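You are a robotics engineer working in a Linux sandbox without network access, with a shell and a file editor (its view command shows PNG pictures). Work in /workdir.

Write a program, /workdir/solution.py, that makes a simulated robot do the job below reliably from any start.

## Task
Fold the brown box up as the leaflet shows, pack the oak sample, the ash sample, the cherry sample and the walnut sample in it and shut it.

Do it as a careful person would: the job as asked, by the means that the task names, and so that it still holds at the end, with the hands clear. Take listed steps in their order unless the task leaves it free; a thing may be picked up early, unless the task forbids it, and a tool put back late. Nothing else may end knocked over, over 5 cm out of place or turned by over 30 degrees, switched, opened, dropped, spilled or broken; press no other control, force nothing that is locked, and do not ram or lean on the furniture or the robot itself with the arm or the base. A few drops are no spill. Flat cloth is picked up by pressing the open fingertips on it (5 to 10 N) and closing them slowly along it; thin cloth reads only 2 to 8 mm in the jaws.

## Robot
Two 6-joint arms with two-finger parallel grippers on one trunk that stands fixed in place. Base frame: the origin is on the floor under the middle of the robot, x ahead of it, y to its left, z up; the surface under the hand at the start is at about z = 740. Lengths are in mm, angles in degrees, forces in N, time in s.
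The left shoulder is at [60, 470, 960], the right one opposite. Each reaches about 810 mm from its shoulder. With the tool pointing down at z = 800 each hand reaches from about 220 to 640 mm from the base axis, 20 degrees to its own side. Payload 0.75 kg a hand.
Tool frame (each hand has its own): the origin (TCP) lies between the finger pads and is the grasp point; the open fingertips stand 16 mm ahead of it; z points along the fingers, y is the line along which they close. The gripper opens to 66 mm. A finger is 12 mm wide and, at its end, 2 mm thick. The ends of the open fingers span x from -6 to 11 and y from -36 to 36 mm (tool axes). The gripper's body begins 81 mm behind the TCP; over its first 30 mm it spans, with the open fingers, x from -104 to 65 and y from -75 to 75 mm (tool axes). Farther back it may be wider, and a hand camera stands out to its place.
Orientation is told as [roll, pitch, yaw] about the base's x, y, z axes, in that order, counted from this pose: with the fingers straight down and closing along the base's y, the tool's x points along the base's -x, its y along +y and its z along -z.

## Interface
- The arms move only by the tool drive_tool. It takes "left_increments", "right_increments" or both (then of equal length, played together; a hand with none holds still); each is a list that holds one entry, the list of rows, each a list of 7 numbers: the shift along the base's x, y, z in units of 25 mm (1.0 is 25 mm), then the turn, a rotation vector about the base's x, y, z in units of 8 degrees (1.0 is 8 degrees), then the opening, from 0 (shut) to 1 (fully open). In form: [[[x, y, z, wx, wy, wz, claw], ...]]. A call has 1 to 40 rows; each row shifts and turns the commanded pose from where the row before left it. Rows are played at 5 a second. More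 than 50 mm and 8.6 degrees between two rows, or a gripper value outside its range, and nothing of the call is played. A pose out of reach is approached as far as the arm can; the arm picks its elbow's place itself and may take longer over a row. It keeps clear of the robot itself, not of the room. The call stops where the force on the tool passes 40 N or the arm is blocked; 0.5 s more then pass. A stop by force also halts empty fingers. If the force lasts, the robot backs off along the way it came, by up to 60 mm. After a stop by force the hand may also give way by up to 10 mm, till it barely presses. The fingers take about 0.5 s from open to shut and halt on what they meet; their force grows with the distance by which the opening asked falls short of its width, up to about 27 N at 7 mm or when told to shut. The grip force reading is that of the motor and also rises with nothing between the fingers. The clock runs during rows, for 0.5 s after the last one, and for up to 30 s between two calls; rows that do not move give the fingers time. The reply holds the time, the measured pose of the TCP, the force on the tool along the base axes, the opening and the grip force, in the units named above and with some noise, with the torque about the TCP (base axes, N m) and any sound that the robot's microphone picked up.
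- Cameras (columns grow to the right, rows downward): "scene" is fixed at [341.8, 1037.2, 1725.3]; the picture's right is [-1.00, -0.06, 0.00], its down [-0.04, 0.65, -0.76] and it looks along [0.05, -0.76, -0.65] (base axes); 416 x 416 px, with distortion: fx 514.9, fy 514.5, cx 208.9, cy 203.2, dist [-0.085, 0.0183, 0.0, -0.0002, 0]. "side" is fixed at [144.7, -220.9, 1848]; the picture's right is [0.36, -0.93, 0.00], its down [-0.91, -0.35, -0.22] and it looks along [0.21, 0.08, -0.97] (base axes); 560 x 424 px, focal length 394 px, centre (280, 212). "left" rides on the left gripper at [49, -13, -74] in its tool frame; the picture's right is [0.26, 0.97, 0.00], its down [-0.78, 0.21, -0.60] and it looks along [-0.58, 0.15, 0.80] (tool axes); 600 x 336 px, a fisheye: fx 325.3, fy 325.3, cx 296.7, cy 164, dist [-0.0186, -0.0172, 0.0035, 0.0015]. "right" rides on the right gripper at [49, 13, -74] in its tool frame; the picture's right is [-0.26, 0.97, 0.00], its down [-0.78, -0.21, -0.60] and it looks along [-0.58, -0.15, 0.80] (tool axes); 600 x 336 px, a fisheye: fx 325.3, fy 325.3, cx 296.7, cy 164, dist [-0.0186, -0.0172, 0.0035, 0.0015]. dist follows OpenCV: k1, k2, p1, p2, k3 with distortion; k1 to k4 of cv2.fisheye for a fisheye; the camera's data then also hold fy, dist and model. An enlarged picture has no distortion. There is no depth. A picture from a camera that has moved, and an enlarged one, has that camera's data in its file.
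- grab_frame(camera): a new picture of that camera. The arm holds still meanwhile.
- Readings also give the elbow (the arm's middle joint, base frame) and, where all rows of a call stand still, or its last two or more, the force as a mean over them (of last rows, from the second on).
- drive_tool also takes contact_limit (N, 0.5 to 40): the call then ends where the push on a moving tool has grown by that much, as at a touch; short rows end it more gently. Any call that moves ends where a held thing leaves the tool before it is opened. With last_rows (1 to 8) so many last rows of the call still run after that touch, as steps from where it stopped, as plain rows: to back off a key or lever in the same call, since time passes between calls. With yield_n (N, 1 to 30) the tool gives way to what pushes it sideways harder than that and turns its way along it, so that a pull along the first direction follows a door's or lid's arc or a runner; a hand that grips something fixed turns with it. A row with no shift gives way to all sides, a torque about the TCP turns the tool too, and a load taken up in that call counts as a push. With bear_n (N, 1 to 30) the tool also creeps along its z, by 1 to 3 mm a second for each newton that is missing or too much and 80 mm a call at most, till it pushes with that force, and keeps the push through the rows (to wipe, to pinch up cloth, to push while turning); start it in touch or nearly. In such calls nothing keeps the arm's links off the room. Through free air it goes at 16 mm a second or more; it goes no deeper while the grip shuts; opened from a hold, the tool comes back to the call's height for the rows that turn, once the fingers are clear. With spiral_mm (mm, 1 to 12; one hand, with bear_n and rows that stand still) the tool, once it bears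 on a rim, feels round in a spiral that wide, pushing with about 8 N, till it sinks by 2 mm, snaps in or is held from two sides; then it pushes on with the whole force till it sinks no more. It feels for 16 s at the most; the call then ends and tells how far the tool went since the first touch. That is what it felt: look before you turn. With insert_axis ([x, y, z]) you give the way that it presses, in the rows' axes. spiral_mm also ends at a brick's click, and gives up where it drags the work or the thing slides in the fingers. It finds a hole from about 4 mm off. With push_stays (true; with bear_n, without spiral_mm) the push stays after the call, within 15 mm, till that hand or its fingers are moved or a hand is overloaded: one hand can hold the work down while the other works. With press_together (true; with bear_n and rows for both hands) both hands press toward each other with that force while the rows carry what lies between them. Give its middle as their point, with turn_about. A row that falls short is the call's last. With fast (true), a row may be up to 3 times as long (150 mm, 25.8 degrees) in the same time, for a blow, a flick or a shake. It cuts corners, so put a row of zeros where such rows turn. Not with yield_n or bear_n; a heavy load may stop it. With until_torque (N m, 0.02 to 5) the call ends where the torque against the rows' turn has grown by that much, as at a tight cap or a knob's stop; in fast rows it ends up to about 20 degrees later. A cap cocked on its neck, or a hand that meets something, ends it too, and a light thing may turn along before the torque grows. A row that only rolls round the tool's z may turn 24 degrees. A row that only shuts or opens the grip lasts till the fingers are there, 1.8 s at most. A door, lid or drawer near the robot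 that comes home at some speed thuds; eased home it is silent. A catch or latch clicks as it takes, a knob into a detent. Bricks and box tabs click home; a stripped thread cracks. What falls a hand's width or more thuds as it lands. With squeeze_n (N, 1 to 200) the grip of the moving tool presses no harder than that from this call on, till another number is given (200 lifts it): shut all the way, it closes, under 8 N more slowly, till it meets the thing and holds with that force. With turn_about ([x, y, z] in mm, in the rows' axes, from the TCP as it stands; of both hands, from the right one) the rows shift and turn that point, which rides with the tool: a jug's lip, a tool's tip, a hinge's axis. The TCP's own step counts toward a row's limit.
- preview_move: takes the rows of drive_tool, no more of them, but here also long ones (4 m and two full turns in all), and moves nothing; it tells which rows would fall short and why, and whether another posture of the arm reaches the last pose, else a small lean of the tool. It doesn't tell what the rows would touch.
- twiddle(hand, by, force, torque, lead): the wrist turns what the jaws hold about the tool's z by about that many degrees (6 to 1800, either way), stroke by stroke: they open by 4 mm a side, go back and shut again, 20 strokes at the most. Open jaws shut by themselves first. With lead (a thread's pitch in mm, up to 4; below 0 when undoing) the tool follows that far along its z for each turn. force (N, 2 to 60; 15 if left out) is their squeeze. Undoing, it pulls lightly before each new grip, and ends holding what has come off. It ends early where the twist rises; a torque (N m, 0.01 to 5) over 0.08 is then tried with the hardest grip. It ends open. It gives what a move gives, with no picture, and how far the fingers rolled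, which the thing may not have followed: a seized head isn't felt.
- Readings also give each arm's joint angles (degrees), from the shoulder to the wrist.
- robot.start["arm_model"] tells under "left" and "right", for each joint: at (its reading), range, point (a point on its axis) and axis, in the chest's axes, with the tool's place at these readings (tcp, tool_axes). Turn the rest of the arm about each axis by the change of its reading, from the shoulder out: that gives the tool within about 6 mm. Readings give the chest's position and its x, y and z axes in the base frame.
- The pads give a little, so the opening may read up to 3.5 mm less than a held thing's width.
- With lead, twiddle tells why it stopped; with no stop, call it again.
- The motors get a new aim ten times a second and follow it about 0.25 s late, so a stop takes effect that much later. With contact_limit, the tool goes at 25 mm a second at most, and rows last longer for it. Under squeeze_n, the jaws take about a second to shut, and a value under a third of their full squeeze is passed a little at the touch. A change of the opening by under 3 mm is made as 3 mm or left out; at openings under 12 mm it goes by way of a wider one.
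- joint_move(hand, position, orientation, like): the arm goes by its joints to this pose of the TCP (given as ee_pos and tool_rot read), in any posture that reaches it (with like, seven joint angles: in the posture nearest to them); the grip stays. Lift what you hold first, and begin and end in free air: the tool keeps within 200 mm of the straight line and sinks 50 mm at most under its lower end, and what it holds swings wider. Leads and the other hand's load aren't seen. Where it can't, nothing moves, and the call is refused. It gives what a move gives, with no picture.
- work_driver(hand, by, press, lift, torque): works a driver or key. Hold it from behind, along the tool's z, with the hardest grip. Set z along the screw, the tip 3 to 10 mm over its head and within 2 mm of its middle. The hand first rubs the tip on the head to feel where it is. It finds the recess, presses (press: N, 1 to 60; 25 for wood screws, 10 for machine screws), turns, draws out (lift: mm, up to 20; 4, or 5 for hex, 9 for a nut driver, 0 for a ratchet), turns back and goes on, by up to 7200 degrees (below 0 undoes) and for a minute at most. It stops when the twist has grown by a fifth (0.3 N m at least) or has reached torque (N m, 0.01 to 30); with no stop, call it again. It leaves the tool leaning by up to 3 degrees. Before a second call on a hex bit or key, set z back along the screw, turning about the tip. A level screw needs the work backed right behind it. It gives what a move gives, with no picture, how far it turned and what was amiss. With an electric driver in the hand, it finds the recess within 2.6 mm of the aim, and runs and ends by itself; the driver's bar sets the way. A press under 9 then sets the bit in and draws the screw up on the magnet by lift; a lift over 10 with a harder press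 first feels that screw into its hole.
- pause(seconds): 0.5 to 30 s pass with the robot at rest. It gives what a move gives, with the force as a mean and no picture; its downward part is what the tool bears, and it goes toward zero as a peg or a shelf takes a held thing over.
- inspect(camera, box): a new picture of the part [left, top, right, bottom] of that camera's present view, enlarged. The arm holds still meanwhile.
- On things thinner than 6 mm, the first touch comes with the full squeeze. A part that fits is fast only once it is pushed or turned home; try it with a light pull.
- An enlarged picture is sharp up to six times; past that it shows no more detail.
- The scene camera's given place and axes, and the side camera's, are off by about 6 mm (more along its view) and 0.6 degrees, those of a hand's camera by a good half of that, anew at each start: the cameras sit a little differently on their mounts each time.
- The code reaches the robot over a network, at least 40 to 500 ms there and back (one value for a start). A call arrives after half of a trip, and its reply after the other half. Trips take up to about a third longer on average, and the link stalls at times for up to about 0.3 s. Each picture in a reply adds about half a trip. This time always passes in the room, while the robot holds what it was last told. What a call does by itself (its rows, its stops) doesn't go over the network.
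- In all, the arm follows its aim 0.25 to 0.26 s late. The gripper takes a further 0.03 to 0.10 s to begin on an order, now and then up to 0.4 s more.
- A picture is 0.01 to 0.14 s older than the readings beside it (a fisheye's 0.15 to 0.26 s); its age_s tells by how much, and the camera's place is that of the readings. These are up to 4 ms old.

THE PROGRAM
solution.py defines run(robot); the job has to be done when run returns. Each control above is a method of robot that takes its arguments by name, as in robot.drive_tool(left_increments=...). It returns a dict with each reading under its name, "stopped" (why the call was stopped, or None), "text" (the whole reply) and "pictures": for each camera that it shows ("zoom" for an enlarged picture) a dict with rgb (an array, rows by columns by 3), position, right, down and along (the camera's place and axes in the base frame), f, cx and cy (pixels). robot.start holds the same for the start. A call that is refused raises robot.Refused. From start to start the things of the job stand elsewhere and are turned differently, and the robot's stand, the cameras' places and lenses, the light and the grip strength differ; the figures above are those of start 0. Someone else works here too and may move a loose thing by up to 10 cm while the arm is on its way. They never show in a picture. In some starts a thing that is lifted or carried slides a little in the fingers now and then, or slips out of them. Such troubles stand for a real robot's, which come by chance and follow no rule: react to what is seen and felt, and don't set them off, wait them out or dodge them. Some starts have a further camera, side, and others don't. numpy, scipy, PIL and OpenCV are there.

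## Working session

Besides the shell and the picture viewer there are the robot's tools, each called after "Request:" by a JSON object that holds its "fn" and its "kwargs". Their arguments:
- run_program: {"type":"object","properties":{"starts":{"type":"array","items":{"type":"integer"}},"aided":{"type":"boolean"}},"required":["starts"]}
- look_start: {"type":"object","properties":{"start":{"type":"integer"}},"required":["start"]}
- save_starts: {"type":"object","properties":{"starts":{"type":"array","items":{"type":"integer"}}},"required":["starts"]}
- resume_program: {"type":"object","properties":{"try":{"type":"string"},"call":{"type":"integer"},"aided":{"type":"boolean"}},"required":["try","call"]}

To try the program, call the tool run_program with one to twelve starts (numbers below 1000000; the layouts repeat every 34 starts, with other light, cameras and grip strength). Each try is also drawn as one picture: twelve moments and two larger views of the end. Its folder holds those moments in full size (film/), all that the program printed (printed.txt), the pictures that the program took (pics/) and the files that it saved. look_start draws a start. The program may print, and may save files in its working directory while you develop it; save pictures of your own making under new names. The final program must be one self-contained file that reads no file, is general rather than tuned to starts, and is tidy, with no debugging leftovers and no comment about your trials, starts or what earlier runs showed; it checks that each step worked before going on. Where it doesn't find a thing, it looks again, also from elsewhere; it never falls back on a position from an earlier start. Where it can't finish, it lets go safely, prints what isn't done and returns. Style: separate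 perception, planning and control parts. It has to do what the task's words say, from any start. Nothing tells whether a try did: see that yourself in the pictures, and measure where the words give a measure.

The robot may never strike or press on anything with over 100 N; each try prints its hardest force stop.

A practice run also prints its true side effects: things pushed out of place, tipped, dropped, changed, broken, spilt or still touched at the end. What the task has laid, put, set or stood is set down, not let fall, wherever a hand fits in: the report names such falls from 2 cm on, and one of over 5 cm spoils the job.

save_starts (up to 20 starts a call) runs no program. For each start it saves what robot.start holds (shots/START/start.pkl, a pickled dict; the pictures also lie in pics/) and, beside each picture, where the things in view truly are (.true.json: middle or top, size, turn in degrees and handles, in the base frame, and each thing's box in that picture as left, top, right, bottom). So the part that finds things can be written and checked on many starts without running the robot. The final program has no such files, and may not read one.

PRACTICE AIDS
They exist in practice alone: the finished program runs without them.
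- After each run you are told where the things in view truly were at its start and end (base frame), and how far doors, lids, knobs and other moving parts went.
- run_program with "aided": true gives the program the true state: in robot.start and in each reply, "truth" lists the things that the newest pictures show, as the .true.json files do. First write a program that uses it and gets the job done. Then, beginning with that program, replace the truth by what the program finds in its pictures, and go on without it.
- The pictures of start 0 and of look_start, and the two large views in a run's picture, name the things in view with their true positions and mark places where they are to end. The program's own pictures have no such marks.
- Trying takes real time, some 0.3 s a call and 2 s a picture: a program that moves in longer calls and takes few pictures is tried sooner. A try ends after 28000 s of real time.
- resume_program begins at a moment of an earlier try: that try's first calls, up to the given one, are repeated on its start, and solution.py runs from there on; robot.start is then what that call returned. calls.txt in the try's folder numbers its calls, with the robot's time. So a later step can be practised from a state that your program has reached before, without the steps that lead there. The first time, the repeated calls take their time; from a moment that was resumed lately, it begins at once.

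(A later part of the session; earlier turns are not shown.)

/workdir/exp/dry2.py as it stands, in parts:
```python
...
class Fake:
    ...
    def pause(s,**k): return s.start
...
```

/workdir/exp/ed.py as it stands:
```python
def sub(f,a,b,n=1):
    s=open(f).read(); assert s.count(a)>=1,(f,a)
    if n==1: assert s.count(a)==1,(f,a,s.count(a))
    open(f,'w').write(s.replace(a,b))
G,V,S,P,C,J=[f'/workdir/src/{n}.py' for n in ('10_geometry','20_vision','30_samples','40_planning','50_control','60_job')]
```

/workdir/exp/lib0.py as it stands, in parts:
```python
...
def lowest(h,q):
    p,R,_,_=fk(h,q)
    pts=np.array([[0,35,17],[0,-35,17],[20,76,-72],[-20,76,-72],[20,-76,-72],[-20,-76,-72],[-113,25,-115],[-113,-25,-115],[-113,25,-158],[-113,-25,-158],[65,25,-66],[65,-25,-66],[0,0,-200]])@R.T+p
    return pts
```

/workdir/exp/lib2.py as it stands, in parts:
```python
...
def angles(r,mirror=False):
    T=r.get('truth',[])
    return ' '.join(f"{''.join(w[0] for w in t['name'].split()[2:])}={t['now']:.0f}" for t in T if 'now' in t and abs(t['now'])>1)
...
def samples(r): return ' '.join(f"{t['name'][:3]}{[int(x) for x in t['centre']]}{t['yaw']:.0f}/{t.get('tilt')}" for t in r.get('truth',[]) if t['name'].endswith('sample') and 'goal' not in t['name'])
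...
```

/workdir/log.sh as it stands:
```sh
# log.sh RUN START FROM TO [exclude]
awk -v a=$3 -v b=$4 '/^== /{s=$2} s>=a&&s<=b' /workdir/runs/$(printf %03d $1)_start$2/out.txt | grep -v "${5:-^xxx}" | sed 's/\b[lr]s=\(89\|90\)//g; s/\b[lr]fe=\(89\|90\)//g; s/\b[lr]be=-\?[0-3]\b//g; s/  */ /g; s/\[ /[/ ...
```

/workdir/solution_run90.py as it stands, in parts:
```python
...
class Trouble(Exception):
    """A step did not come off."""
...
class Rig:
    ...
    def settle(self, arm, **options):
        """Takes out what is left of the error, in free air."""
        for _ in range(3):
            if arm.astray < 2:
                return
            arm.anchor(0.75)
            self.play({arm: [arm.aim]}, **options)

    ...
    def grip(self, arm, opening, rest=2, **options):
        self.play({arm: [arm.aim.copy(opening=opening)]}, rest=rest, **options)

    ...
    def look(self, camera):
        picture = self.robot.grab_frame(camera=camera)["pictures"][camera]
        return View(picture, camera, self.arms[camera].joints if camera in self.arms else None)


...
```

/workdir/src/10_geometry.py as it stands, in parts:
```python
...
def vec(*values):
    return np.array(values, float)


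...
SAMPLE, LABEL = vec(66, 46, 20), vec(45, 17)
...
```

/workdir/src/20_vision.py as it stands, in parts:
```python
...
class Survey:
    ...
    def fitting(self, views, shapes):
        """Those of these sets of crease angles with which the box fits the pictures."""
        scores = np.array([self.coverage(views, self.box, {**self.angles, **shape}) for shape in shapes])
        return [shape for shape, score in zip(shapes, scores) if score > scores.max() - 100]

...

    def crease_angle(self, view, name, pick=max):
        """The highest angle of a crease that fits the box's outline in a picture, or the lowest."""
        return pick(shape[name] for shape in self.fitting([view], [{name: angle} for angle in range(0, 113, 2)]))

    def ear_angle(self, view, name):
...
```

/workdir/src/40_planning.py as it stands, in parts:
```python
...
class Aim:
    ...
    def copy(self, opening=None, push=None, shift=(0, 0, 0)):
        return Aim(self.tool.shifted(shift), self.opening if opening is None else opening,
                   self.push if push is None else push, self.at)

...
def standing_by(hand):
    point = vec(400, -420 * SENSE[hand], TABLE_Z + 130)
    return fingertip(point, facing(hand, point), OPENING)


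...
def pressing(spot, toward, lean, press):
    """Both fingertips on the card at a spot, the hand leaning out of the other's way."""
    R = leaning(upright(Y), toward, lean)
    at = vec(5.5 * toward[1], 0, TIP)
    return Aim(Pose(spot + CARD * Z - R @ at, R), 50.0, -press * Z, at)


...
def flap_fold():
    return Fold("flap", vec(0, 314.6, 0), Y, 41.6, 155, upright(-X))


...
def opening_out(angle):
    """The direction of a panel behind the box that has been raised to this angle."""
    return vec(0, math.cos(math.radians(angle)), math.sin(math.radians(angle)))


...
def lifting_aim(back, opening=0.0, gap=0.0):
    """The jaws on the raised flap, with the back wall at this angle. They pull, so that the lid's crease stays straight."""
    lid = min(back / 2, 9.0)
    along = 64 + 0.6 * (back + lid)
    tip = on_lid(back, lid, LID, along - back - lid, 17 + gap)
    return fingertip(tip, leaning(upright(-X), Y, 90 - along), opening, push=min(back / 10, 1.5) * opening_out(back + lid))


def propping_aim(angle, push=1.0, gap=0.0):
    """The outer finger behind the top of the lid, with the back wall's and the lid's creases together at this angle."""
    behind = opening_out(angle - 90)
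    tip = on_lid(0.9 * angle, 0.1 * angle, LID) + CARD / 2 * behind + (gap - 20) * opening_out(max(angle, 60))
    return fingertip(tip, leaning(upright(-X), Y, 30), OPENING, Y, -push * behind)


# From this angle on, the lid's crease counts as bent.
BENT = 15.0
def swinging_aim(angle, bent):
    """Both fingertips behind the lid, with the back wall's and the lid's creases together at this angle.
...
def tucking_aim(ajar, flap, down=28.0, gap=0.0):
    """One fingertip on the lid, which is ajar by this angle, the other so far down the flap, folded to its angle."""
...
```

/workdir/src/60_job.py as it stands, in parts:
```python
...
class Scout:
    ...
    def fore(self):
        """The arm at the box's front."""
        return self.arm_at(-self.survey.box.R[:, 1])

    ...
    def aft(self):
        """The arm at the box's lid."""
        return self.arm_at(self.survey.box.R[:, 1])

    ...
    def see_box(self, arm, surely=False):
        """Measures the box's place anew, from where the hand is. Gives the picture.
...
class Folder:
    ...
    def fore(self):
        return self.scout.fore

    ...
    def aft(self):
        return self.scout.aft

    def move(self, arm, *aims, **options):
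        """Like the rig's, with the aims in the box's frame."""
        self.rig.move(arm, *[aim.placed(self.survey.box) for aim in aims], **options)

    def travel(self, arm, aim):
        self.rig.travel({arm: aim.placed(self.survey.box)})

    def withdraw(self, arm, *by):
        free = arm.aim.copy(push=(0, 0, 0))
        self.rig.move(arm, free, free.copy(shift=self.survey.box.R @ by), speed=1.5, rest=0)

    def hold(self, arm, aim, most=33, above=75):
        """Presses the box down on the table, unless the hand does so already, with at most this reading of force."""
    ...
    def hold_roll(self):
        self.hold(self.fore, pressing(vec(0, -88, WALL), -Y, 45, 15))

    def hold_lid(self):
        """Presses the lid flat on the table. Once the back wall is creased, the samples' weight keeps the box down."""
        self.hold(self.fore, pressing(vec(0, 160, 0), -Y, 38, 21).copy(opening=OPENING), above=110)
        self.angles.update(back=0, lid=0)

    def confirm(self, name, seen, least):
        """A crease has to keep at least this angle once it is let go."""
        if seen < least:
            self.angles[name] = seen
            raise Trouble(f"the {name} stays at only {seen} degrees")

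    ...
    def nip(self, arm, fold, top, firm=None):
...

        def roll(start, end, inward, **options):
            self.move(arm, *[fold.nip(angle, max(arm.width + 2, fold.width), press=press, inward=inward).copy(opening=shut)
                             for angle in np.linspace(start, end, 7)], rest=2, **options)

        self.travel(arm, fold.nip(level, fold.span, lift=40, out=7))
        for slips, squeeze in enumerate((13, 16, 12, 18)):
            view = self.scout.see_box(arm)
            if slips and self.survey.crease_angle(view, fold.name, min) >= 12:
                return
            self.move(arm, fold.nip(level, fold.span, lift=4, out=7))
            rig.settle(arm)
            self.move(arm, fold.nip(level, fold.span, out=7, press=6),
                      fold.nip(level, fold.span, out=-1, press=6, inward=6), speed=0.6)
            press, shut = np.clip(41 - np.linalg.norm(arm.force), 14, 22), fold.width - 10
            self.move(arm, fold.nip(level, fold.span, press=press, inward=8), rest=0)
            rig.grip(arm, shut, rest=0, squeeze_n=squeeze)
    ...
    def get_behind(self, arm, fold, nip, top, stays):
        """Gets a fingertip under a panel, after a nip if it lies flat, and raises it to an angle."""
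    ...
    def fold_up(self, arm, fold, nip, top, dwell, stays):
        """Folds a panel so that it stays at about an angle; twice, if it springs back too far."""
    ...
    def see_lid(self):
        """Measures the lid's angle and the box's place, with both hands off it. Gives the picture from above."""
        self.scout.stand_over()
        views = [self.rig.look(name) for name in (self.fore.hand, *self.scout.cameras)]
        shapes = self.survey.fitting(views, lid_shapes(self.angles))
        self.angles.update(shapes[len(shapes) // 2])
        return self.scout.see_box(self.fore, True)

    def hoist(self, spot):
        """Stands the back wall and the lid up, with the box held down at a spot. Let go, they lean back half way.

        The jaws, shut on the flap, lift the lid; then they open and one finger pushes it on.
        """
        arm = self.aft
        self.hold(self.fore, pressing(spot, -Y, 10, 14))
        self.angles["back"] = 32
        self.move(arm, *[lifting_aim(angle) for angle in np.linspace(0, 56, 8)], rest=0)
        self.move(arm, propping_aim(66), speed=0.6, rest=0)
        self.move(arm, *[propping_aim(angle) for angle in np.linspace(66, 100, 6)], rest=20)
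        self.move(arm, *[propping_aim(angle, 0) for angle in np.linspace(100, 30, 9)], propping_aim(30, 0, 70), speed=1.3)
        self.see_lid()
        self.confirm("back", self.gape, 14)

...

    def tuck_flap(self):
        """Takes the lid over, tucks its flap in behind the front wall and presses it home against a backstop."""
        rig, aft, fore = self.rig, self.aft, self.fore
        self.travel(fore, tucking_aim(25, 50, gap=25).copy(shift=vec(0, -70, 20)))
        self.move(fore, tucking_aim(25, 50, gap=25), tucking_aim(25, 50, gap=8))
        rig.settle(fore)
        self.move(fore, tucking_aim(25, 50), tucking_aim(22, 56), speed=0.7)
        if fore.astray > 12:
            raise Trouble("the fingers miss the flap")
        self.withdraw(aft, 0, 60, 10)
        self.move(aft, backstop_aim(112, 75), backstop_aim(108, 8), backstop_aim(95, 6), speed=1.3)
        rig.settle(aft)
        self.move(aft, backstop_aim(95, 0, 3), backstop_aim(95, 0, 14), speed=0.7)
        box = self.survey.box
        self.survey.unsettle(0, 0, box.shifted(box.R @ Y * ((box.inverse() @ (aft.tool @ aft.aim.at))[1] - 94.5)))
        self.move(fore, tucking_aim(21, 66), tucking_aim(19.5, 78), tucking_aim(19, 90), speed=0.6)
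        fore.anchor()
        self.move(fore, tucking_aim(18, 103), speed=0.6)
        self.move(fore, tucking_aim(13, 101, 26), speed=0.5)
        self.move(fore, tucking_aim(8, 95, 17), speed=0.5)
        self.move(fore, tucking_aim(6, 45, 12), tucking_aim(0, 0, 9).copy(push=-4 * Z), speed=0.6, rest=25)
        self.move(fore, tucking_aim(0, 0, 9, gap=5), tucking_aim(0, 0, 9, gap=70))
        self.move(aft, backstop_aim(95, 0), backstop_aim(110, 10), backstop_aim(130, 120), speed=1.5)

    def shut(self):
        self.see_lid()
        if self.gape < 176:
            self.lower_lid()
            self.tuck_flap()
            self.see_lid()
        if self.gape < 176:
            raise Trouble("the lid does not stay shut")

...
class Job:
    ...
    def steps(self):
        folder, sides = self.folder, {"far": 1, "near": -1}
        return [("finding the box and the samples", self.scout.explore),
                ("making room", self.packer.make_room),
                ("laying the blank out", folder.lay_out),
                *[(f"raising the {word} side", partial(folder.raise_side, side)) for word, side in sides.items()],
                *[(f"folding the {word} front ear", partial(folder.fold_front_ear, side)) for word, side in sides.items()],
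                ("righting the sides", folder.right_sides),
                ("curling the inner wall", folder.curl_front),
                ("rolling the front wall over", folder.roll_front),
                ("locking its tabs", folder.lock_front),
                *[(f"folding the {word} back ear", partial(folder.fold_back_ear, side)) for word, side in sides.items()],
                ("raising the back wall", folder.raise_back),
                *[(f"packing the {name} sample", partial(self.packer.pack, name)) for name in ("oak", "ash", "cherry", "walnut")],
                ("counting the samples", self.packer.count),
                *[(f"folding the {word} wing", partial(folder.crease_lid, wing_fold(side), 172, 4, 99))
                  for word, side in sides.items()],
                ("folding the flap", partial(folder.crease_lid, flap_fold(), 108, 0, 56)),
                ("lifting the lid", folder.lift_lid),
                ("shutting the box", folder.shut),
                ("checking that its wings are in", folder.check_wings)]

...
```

```bash
cd /workdir; for r in 092_start479264 092_start585293 093_start905653; do echo "## $r"; grep -B4 -A1 "^STOP.*force" runs/$r/out.txt | head -7 | cut -c1-110; done; for s in 479264 585293 905653 632052; do W=105 ./log.sh 93 $s 2 2 | grep "slide" | head -4; echo; done; W=130 ./log.sh 93 759574 3 3 "missing\|hold" | head -24
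```

```text
## 092_start479264
  see left True [152.  295.    0.1   0.9] [335.2 -48.9   8.4] [ 0.3  0.7 -0. ] B(7,-1,1)
  see right True [165.  333.    0.1   0.4] [335.4 -49.1   8.4] [ 0.1 -0.2  0. ] B(7,-1,1)
76 slide<drag R[1 -79 19] e[1 1 2] F[1 0 2] w0 L[0 271 17] e[0 1 0] F[-1 -1 2] w0  B(7,-1,1)  oak[438, 375, 75
77 slide<drag R[-4 -83 2] e[-4 -3 -1] F[-1 -0 17] w0 L[1 272 4] e[1 2 1] F[1 1 20] w0  B(7,-1,1)  oak[438, 375
STOP stopped in row 5 (left hand): the force on the tool passed its limit at 40 N (the readings are from after
78 slide<drag R[8 -87 2] e[0 0 0] F[6 1 4] w0 L[10 268 5] e[0 0 0] F[4 -3 3] w0  B(15,-4,1)  oak[438, 375, 750
## 092_start585293
  see left True [227.  351.    0.1   0.2] [345.3 -19.6 167.7] [0.2 0.2 0.1] B(-8,0,-1)
  see right True [171.  292.    0.1   0.6] [345.  -19.7 167.7] [-0.3 -0.2 -0. ] B(-7,-0,-1)
86 slide<drag L[2 -77 21] e[2 3 4] F[0 0 2] w0 R[-1 270 15] e[-1 -0 -2] F[1 -1 1] w0  B(-7,-0,-1)  oak[486, 41
87 slide<drag L[-3 -81 3] e[-3 -1 -0] F[-2 -1 17] w0 R[-0 272 2] e[-0 2 -1] F[-0 3 16] w0  B(-7,-0,-1)  oak[48
STOP stopped in row 4 (right hand): the force on the tool passed its limit at 40 N (the readings are from afte
88 slide<drag L[1 -88 5] e[0 0 0] F[-4 -5 2] w0 R[4 266 2] e[0 0 0] F[2 -3 1] w0  B(-3,-6,-1)  oak[486, 413, 7
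## 093_start905653
  see right True [156.  305.    0.1   0.7] [302.8 -32.8  14.1] [-0.1  0.2  0. ] B(-0,-2,-0)
107 slide<drag R[0 -77 19] e[0 3 2] F[0 1 1] w0 L[62 271 18] e[2 1 1] F[-0 0 2] w0  B(-0,-2,-0)  oak[498, 356,
109 slide<drag R[-3 -81 3] e[-3 -1 -0] F[-3 -3 20] w0 L[58 270 3] e[-2 0 -0] F[2 1 11] w0  B(-0,-2,-0)  oak[49
110 slide<drag L[58 270 3] e[-2 0 2] F[-1 6 20] w0  B(-0,-2,-0)  oak[498, 356, 750]4/0 ash[414, -384, 750]14/0
STOP stopped in row 7 (right hand): the force on the tool passed its limit at 40 N (the readings are from afte
112 slide<drag R[26 -103 3] e[0 0 0] F[4 1 -1] w0 L[113 245 3] e[0 0 0] F[4 -3 1] w0  B(33,-22,-4)  oak[498, 3
75 slide<drag R[1 -79 19] e[1 1 2] F[1 0 1] w0 L[1 270 16] e[1 0 -1] F[-0 0 3] w0 B(7,-1,1) oak[439, 376,
76 slide<drag R[-2 -83 2] e[-2 -3 -1] F[-2 -3 17] w0 L[-1 272 4] e[-1 2 1] F[-1 1 19] w0 B(7,-1,1) oak[43
79 slide<drag R[50 -111 2] e[1 -5 -1] F[-9 -2 14] w0 L[85 244 4] e[-4 2 1] F[-9 6 19] w0 B(63,-25,-4) oak
81 slide<drag R[51 -110 31] e[2 -5 -2] F[2 0 -2] w0 L[88 242 32] e[-1 -0 -1] F[1 -0 -2] w0 B(64,-26,-5) o

86 slide<drag L[0 -81 19] e[0 -1 2] F[-1 -1 1] w0 R[2 272 15] e[2 2 -2] F[1 -0 1] w0 B(-7,-0,-1) oak[486,
87 slide<drag L[-1 -82 3] e[-1 -2 0] F[-8 -8 16] w0 R[-2 271 2] e[-2 1 -1] F[-1 1 10] w0 B(-7,-0,-1) oak[
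88 slide<drag R[-2 271 2] e[-2 1 1] F[1 3 18] w0 B(-7,-0,-1) oak[486, 413, 750]110/0 ash[489, -353, 750]-
92 slide<drag L[22 -179 2] e[4 -6 -1] F[4 4 6] w0 R[79 171 1] e[-2 0 0] F[-6 8 13] w0 B(32,-89,7) oak[486

107 slide<drag R[0 -77 19] e[0 3 2] F[0 1 1] w0 L[62 271 18] e[2 1 1] F[-0 0 2] w0 B(-0,-2,-0) oak[498, 3
109 slide<drag R[-3 -81 3] e[-3 -1 -0] F[-3 -3 20] w0 L[58 270 3] e[-2 0 -0] F[2 1 11] w0 B(-0,-2,-0) oak
110 slide<drag L[58 270 3] e[-2 0 2] F[-1 6 20] w0 B(-0,-2,-0) oak[498, 356, 750]4/0 ash[414, -384, 750]1
112 slide<drag R[26 -103 3] e[0 0 0] F[4 1 -1] w0 L[113 245 3] e[0 0 0] F[4 -3 1] w0 B(33,-22,-4) oak[498

88 slide<drag R[1 -79 17] e[1 1 -0] F[1 -1 2] w0 L[102 269 16] e[2 -1 -1] F[1 -1 2] w0 B(-2,-0,0) oak[389
89 slide<drag R[-4 -81 -0] e[-4 -1 -3] F[-0 0 12] w0 L[99 272 3] e[-1 2 0] F[0 3 20] w0 B(-2,-0,0) oak[38
90 slide<drag R[-4 -81 -0] e[-4 -1 -1] F[-1 -1 14] w0 B(-2,-0,0) oak[389, 420, 750]-113/0 ash[407, -371, 
94 slide<drag R[-8 -154 -0] e[-1 -8 -1] F[4 4 6] w0 L[235 129 3] e[0 4 0] F[-4 8 11] w0 B(30,-72,-22) oak

== 3 raising the far side real 137 oak[430, 376, 750]-134/0 ash[352, -419, 750]23/0 che[519, 313, 750]-20/0 wal[515, -387, 750]-17
129 nip<get_behind R[79 -56 43] e[-2 -1 0] F[-10 -6 1] w62 B(-2,-4,-1) 
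 see right True [89. 116. 0.1 1.7] [404.4 -62. 2.2] [3. 2.3 -0.2] B(-5,-6,-1)
132 nip<get_behind R[84 -52 9] e[4 3 2] F[-9 -5 0] w62 B(-5,-6,-1) 
133 settle<nip R[80 -55 5] e[-0 -0 -2] F[11 7 -2] w62 B(-5,-6,-1) 
134 settle<nip R[82 -52 12] e[1 3 5] F[-5 -4 -0] w62 B(-5,-6,-1) 
135 settle<nip R[80 -57 4] e[-1 -2 -3] F[5 3 -1] w62 B(-5,-6,-1) 
137 nip<get_behind R[73 -57 1] e[0 -2 -2] F[13 2 7] w64 B(-5,-6,-1) 
138 nip<get_behind R[72 -57 1] e[-1 -2 -2] F[-1 -9 30] w63 B(-5,-6,-1) 
144 grip<nip R[74 -57 1] e[1 -2 -2] F[3 -7 29] w59 B(-5,-6,-1) 
151 roll<nip R[75 -57 0] e[1 -2 -3] F[20 3 15] w51 rs=33 B(-7,-6,-1) 
154 nip<get_behind R[73 -57 5] e[-1 -2 -0] F[-9 -5 2] w66 rs=12 B(-8,-6,-2) 
156 get_behind<fold_up R[130 -56 0] e[-5 -1 0] F[7 -0 2] w66 rs=12 B(-8,-6,-2) 
159 get_behind<fold_up R[62 -55 33] e[-2 0 -0] F[8 3 0] w66 rs=122 B(-8,-7,-2) 
160 sweep<fold_up R[53 -55 26] e[-4 -0 -2] F[8 2 7] w66 rs=138 rbe=-6 rfe=-6 B(-8,-7,-2) 
162 sweep<fold_up R[52 -55 26] e[-4 -0 -1] F[8 -1 6] w66 rs=139 rbe=-10 rfe=-10 B(-8,-7,-2) 
163 sweep<fold_up R[51 -55 25] e[-4 -0 -1] F[7 -1 7] w66 rs=141 rbe=-13 rfe=-13 B(-8,-7,-2) 
164 sweep<fold_up R[50 -55 23] e[-5 -0 -1] F[7 -2 11] w66 rs=144 rbe=-20 rfe=-20 B(-8,-7,-2) 
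170 sweep<fold_up R[49 -55 21] e[-6 -0 -3] F[8 -3 10] w66 rs=147 rbe=-30 rfe=-30 B(-9,-7,-2) 
172 sweep<fold_up R[101 -57 37] e[2 -2 -1] F[-4 -3 1] w66 rs=87 rfe=-13 rbe=-13 B(-9,-7,-2) 
174 lift<sweep R[99 -58 91] e[0 -3 -3] F[2 2 -2] w66 rs=87 rbe=-13 rfe=-13 B(-9,-7,-2) 
176 withdraw<fold_up R[34 -58 106] e[0 -3 -3] F[5 3 -2] w66 rbe=-13 rs=87 rfe=-13 B(-9,-7,-2) 
 see right True [91. 129. 0.1 2. ] [400.1 -63.7 1.3] [-4.3 -1.7 -0.9] B(-4,-5,-1)
 fitting [{'side+': 86}, {'side+': 88}] | rbe=-13 rs=87 rfe=-13
```

```bash
cd /workdir; ls -d runs/091*; awk '/^== /{s=$2} s>=21' runs/091*/out.txt | grep -v "missing\|seek" | grep -n "bw=\| l=\|STOP\|== " | cut -c1-170 | head -24; grep -n "def angles" -A8 solution.py | cut -c1-260; sed -n '/^def swinging_aim/,/^def tucking_aim/p' src_bak_run90/40_planning.py; grep -h "hoist<lift_lid\|stand_over<see_lid R" runs/092_start{632052,892547,906653,905653}/out.txt 2>/dev/null | sed 's/ e\[[^]]*\]//' | cut -c1-150 | sed -n '2,6p'
```

```text
runs/091_start23588
1:== 21 folding the flap real 607 oak[426, -20, 753]92/0 ash[426, -97, 753]91/0 che[363, -18, 753]92/0 wal[365, -102, 753]91/0
23:== 22 lifting the lid real 672 oak[426, -21, 753]92/0 ash[426, -98, 753]91/0 che[364, -19, 753]92/0 wal[365, -103, 753]91/0
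37:1027 lift_lid<attempt L[-4 187 215] e[-4 -2 -1] F[-6 5 -6] w2 lf=34 iw=97 wt=82 fw=90 rs=89 ls=89 l=26 rbe=89 lbe=88 rlw=103 B(-4,4,1)  
38:1030 lift_lid<attempt L[2 280 142] e[2 -0 3] F[7 -6 -3] w2 lf=47 iw=97 wt=82 fw=90 rs=89 ls=89 l=18 rlw=103 llw=102 rbe=89 B(-2,4,0)  
39:1033 lift_lid<attempt L[0 287 186] e[0 3 2] F[-1 1 -3] w50 iw=97 wt=82 fw=90 lf=50 rs=89 ls=89 rbe=89 lbe=88 bw=16 l=14 B(-3,4,0)  
40:1034 lift<stand_over L[0 287 214] e[0 3 -1] F[1 -1 -3] w50 iw=97 wt=82 fw=90 rs=89 ls=89 lf=50 rbe=89 lbe=88 bw=16 l=14 B(-3,4,0)  
41:1038 stand_over<see_lid L[3 489 129] e[-3 -0 -1] F[-1 -0 1] w66 iw=97 wt=82 fw=90 rs=89 ls=89 rbe=89 lbe=88 bw=16 lf=50 l=14 B(-3,4,0)  
42:1039 lift<stand_over R[-1 -29 53] e[-1 3 -0] F[2 1 -3] w50 wt=82 iw=97 fw=90 rs=89 ls=89 rbe=89 lbe=88 bw=16 lf=50 l=14 B(-3,4,0)  
43:1046 stand_over<see_lid R[-2 -99 168] e[-2 2 -1] F[4 3 -1] w65 wt=82 iw=97 fw=90 lf=50 rs=89 ls=89 rbe=89 lbe=88 bw=16 l=14 B(-3,4,0)  
44:  fitting [{'back': 24, 'lid': 0, 'flap': 56}, {'back': 24, 'lid': 0, 'flap': 56}] | wt=82 iw=97 fw=90 lf=50 rs=89 ls=89 rbe=89 lbe=88 bw=16 l=14
46:== 23 shutting the box real 748 oak[427, -19, 753]91/0 ash[426, -96, 753]90/0 che[364, -17, 753]91/0 wal[365, -100, 753]91/0
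47:1051 stand_over<see_lid L[-1 486 128] e[-2 0 -2] F[-1 1 -1] w66 wt=82 iw=97 fw=90 lf=50 rs=89 ls=89 rbe=89 lbe=88 bw=16 l=14 B(-1,0,1)  
48:1053 stand_over<see_lid R[0 -102 169] e[0 -1 0] F[3 4 -0] w65 wt=82 iw=97 fw=90 lf=50 rs=89 ls=89 rbe=89 lbe=88 bw=16 l=14 B(-1,0,1)  
49:  fitting [{'back': 24, 'lid': 0, 'flap': 56}, {'back': 28, 'lid': 0, 'flap': 56}] | wt=82 iw=97 fw=90 lf=50 rs=89 ls=89 rbe=89 lbe=88 bw=16 l=14
51:1062 hold<hold_roll R[0 -87 129] e[0 1 1] F[4 2 -2] w51 wt=82 iw=97 fw=90 ls=89 rs=89 lf=50 lbe=88 rbe=89 bw=16 l=14 B(-1,-1,1)  
52:1064 hold<hold_roll R[-1 -88 74] e[-1 0 -1] F[-1 -0 2] w51 wt=82 iw=97 fw=90 ls=89 rs=89 lf=50 lbe=88 rbe=89 bw=16 l=14 B(-1,-1,1)  
53:1065 hold<hold_roll R[1 -88 56] e[1 0 0] F[-1 1 2] w51 wt=82 iw=97 fw=90 ls=89 rs=89 lf=50 lbe=88 rbe=89 bw=16 l=14 B(-1,-1,1)  
54:1067 hold<hold_roll R[-0 -89 51] e[-0 -1 -2] F[0 1 8] w51 wt=82 fw=90 iw=97 ls=89 rs=89 lf=50 lbe=88 rbe=89 bw=16 l=14 B(-1,-1,1)  
55:1068 hold<hold_roll R[0 -89 50] e[0 -1 -3] F[2 1 16] w51 wt=84 fw=90 iw=96 ls=89 rs=89 lf=50 lbe=88 rbe=89 bw=16 l=14 B(-1,-1,1)  
56:1074 lower_lid<shut L[5 330 59] e[5 -0 3] F[1 1 2] w66 wt=86 fw=90 iw=93 lf=50 l=14 ls=89 rs=89 rlw=103 llw=102 lbe=88 B(-0,-1,1)  
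57:1079 lower_lid<shut L[-2 190 175] e[-2 -1 0] F[1 1 -3] w66 wt=87 lf=50 fw=89 iw=92 l=40 llw=102 rlw=103 ls=89 rs=89 bw=31 B(-0,-1,1)  
58:1083 lower_lid<shut L[-2 36 114] e[-2 -1 4] F[-3 4 4] w66 wt=88 l=100 fw=89 iw=92 llw=134 rlw=134 lf=50 lbe=129 rbe=130 bw=41 B(-0,-1,1)  
59:1085 withdraw<lower_lid R[2 -167 113] e[2 1 0] F[3 2 -3] w51 l=100 llw=134 rlw=134 lf=50 lbe=129 wt=88 rbe=130 bw=41 fw=89 iw=92 B(-0,-1,1)  
60:1087 lower_lid<shut L[-2 25 90] e[-2 -4 8] F[-2 2 6] w66 l=116 llw=156 rlw=156 lf=50 lbe=129 rbe=130 bw=38 wt=88 ls=89 rs=89 B(-0,-1,1)  
2045:def angles(r,mirror=False):
2046-    T=r.get('truth',[])
2047-    return ' '.join(f"{''.join(w[0] for w in t['name'].split()[2:])}={t['now']:.0f}" for t in T if 'now' in t and abs(t['now'])>1)
2048-def boxerr(rig,r):
2049-    for t in r.get('truth',[]):
2050-        if t['name']=='brown box':
2051-            B=rig.survey.box; d=B.R.T@(np.array(t['centre'])-B.p); return f"B({d[0]:.0f},{d[1]:.0f},{wrap(t['yaw']-B.yaw):.0f}{'/t%s'%t['tilt'] if t.get('tilt') else ''})"
2052-    return ''
2053-def samples(r): return ' '.join(f"{t['name'][:3]}{[int(x) for x in t['centre']]}{t['yaw']:.0f}/{t.get('tilt')}" for t in r.get('truth',[]) if t['name'].endswith('sample') and 'goal' not in t['name'])
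def swinging_aim(angle, flip=1, bent=0.0):
    """Both fingertips behind the lid, with the back wall's and the lid's creases together at this angle.

    A lid whose crease is bent already gets pushed at its hinge until the back wall stands, lest its wings hit the ears.
    """
    back = min(angle - max(min(0.1 * angle, 10), bent), 90)
    place, push = np.interp(angle, (62, 95, 150), (150, 105, 70)), np.interp(angle, (10, 30, 95, 150), (0, 0.8, 1.2, 1.7))
    if bent > BENT:
        outward = np.clip((angle - min(92 + bent, 139)) / 10, 0, 1)
        place, push = 4 + 66 * outward, np.interp(back, (45, 90), (0, 2.5)) - 0.8 * outward
    behind = opening_out(angle - 90)
    tip = on_lid(back, angle - back, place) + CARD / 2 * behind
    R, at = leaning(upright(flip * Y), Y, np.interp(angle, (100, 150), (45, 51))), vec(-5.5 * flip, 0, TIP)
    return Aim(Pose(tip - R @ at, R), OPENING, -behind * push, at)


def tucking_aim(ajar, flap, down=28.0, gap=0.0):
871 hoist<lift_lid L[-3 189 216] F[-3 5 -2] w2 lf=39 iw=97 wt=82 fw=90 rs=91 ls=89 l=5 rbe=95 rlw=102 llw=102 B(-4,-0,1)  
874 hoist<lift_lid L[4 279 142] F[7 -6 -2] w2 lf=50 iw=97 wt=82 fw=90 ls=89 rs=91 l=3 llw=102 rlw=102 rbe=95 B(-2,-0,-1)  
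876 hoist<lift_lid L[1 286 183] F[-0 -0 -3] w50 iw=97 wt=82 fw=90 ls=89 rs=91 rbe=95 lbe=89 bw=4 lf=51 llw=102 B(-2,-0,-1)  
889 stand_over<see_lid R[-3 -100 167] F[5 5 -0] w65 wt=82 iw=97 fw=90 lf=51 rs=91 ls=89 rbe=95 lbe=89 rlw=102 bw=4 B(-2,-0,-1)  
946 hoist<lift_lid L[-3 188 217] F[-4 3 -1] w2 lf=40 iw=97 wt=82 fw=90 ls=89 rs=91 l=5 rbe=95 lbe=89 bw=58 B(-0,-5,1)  
```

```bash
cd /workdir; python3 - <<'E'
exec(open('exp/ed.py').read())
old=open('src_bak_run90/40_planning.py').read()
s=open(P).read()
a=s.index("def propping_aim("); b=s.index("def tucking_aim(")
s=s[:a]+old[old.index("# From this angle on, the lid's crease"):old.index("def tucking_aim(")]+s[b:]
open(P,'w').write(s)
sub(P,"""    place, push = np.interp(angle, (62, 95, 150), (150, 105, 70)), np.interp(angle, (10, 30, 95, 150), (0, 0.8, 1.2, 1.7))
""","""    place = np.interp(angle, (1.5, 6.5, 62, 95, 150), (162, 150, 150, 105, 70))
    push = np.interp(angle, (10, 30, 95, 150), (0, 0.8, 1.2, 1.7))
""")
sub(V,'''    def crease_angle(self, view, name, pick=max):
        """The highest angle of a crease that fits the box's outline in a picture, or the lowest."""
        return pick(shape[name] for shape in self.fitting([view], [{name: angle} for angle in range(0, 113, 2)]))
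''','''    def crease_angle(self, view, name, top=112, pick=max):
        """The highest angle of a crease that fits the box's outline in a picture, or the lowest."""
        return pick(shape[name] for shape in self.fitting([view], [{name: angle} for angle in range(0, top + 1, 2)]))
''')
sub(J,"crease_angle(view, fold.name, min) >= 12","crease_angle(view, fold.name, pick=min) >= 12")
s=open(J).read()
a=s.index("    def hoist("); b=s.index("    def tuck_flap(")
s=s[:a]+'''    def hold_inside(self, packed):
        """Holds the box down from above, out of the lid's way: by its floor, or by way of the samples."""
        self.hold(self.fore, pressing(vec(0, -32, SAMPLE[2]) if packed else vec(0, -45, 0), -Y, 10, 14))

    def hoist(self, top, stays):
        """Lifts the lid by the flap in the jaws, far enough for it to stay off the table."""
        arm = self.aft
        self.angles["back"] = stays
        self.move(arm, *[lifting_aim(angle) for angle in np.linspace(0, top, 8)], rest=15)
        self.move(arm, *[lifting_aim(angle) for angle in np.linspace(top, stays + 4, 5)], speed=1.3, rest=0)
        self.move(arm, lifting_aim(stays + 4, 50), lifting_aim(stays + 4, 50, 45))

    def swing(self, top, flip):
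        """Gets two fingertips behind the raised lid and swings it up with the back wall."""
        start, bent = max(self.gape - 16, 0.36 * self.gape), self.angles["lid"]
        behind = 110 * Y if bent > BENT else 55 * opening_out(min(start + 8, 2.2 * start, 90))
        self.travel(self.aft, swinging_aim(start, flip, bent).copy(shift=behind))
        self.move(self.aft, *[swinging_aim(angle, flip, bent) for angle in np.linspace(start, max(start, 62), 8)], speed=1.2)
        self.move(self.aft, *[swinging_aim(angle, flip, bent) for angle in np.linspace(max(start, 62), top, 14)])

    def raise_back(self):
        """Folds the back wall up against the ears, with the flap as a handle. Let go, it leans back half way."""
        rig, arm = self.rig, self.aft
        if self.gape < 12:
            rig.travel({arm: standing_by(arm.hand)})
            self.hold_lid()
            self.get_behind(arm, flap_fold(), 24, 60, 36)
            self.move(arm, lifting_aim(0), speed=0.6, rest=3, squeeze_n=200)
            self.hold_inside(packed=False)
            self.hoist(54, 18)
            self.confirm("back", self.survey.crease_angle(rig.look(arm.hand), "back", 40), 12)
        self.hold_inside(packed=False)
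        self.swing(100, 1)
        rig.robot.pause(seconds=5)
        self.move(arm, *[swinging_aim(angle).copy(push=(0, 0, 0)) for angle in np.linspace(100, 25, 12)],
                  swinging_aim(25).copy(push=(0, 0, 0), shift=45 * opening_out(33)), speed=1.4)
        self.angles["back"] = 35
        self.withdraw(arm, 0, 70, 40)
        self.see_lid()
        self.confirm("back", self.angles["back"], 24)
        rig.travel({self.fore: standing_by(self.fore.hand)})

    def crease_lid(self, fold, top, dwell, stays):
        """Folds a wing or the flap, with the lid laid back on the table."""
        self.hold_lid()
        self.fold_up(self.aft, fold, 24, top, dwell, stays)

    def lift_lid(self):
        """Takes the lid off the table again. The back wall's crease, bent before, has to go farther now to keep an angle."""
        rig, arm = self.rig, self.aft
        self.hold_lid()
        self.travel(arm, lifting_aim(0, 40, 70))
        self.scout.see_box(arm)
        self.move(arm, lifting_aim(0, 40))
        rig.settle(arm)
        rig.grip(arm, 0, squeeze_n=200)
        self.hold_inside(packed=True)
        self.hoist(68, 12)

    def lower_lid(self):
        """Swings the lid over the box until its wings are inside, and keeps it there."""
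        bent = self.angles["lid"]
        middle = float(np.clip(102 + bent, 134, 149))
        if self.gape < 140:
            self.hold_roll()
        self.swing(middle, -1)
        self.withdraw(self.fore, 0, -80, 60)
        self.move(self.aft, *[swinging_aim(angle, -1, bent) for angle in np.linspace(middle, 155, 5)], speed=0.7)
        self.angles.update(back=88, lid=67)
        if self.aft.astray > 9:
            raise Trouble("the lid's wings do not go in")

'''+s[b:]
open(J,'w').write(s)
sub(J,"""    def shut(self):
        self.see_lid()
        if self.gape < 176:
""","""    def shut(self):
        if self.gape < 8:
            self.lift_lid()
        self.see_lid()
        self.confirm("back", self.gape, 4)
        if self.gape < 176:
""")
sub(J,"""                ("lifting the lid", folder.lift_lid),
""","")
E
sed -n '/    def lower_lid/,/    def tuck_flap/p' src_bak_run90/60_job.py; timeout 500 python3 exp/dry2.py 0,17 0-23 | uniq | grep -v "sweep<\|nip" | cut -c1-200 | head -60; grep -n "fitting\|see_lid\|gape" exp/dry2.py | cut -c1-260
```

```text
    def lower_lid(self):
        """Swings the lid over the box until its wings are inside, and keeps it there."""
        bent = self.angles["lid"]
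        middle = float(np.clip(102 + bent, 134, 149))
        if self.gape < 140:
            self.hold_roll()
        self.swing(middle, -1)
        self.withdraw(self.fore, 0, -80, 60)
        self.move(self.aft, *[swinging_aim(angle, -1, bent) for angle in np.linspace(middle, 155, 5)], speed=0.7)
        self.angles.update(back=88, lid=67)
        if self.aft.astray > 9:
            raise Trouble("the lid's wings do not go in")

    def tuck_flap(self):
layout 0
   moved [('oak', array([440., 340.]), array([456., 372.])), ('ash', array([ 272., -340.]), array([ 273., -390.]))]
    right_sides {'gap': 21}
    get_behind<fold_up {'gap': 22}
    lift<sweep {'gap': 25}
    get_behind<fold_up {'gap': 23}
    lift<sweep {'gap': 27}
    withdraw<fold_up {'gap': 25}
    lift_lid<shut {'gap': 34}
   TROUBLE 22 the left hand cannot reach [392.  77. 986.]
   time 819
layout 17
   moved [('ash', array([ 464., -336.]), array([ 496., -352.])), ('cherry', array([252., 208.]), array([420., 504.]))]
    right_sides {'gap': 27}
    get_behind<fold_up {'gap': 28}
    lift<sweep {'gap': 29}
    get_behind<fold_up {'gap': 28}
    lift<sweep {'gap': 28}
    withdraw<fold_up {'gap': 30}
   TROUBLE 22 the right hand cannot reach [392. -77. 986.]
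   time 831
52:Survey.fitting=lambda s,v,sh:[sh[0]] if sh is FRONT_SHAPES else [dict(back=28,lid=0)] if s.angles.get("lid",0)<1 else [sh[-1]]
```

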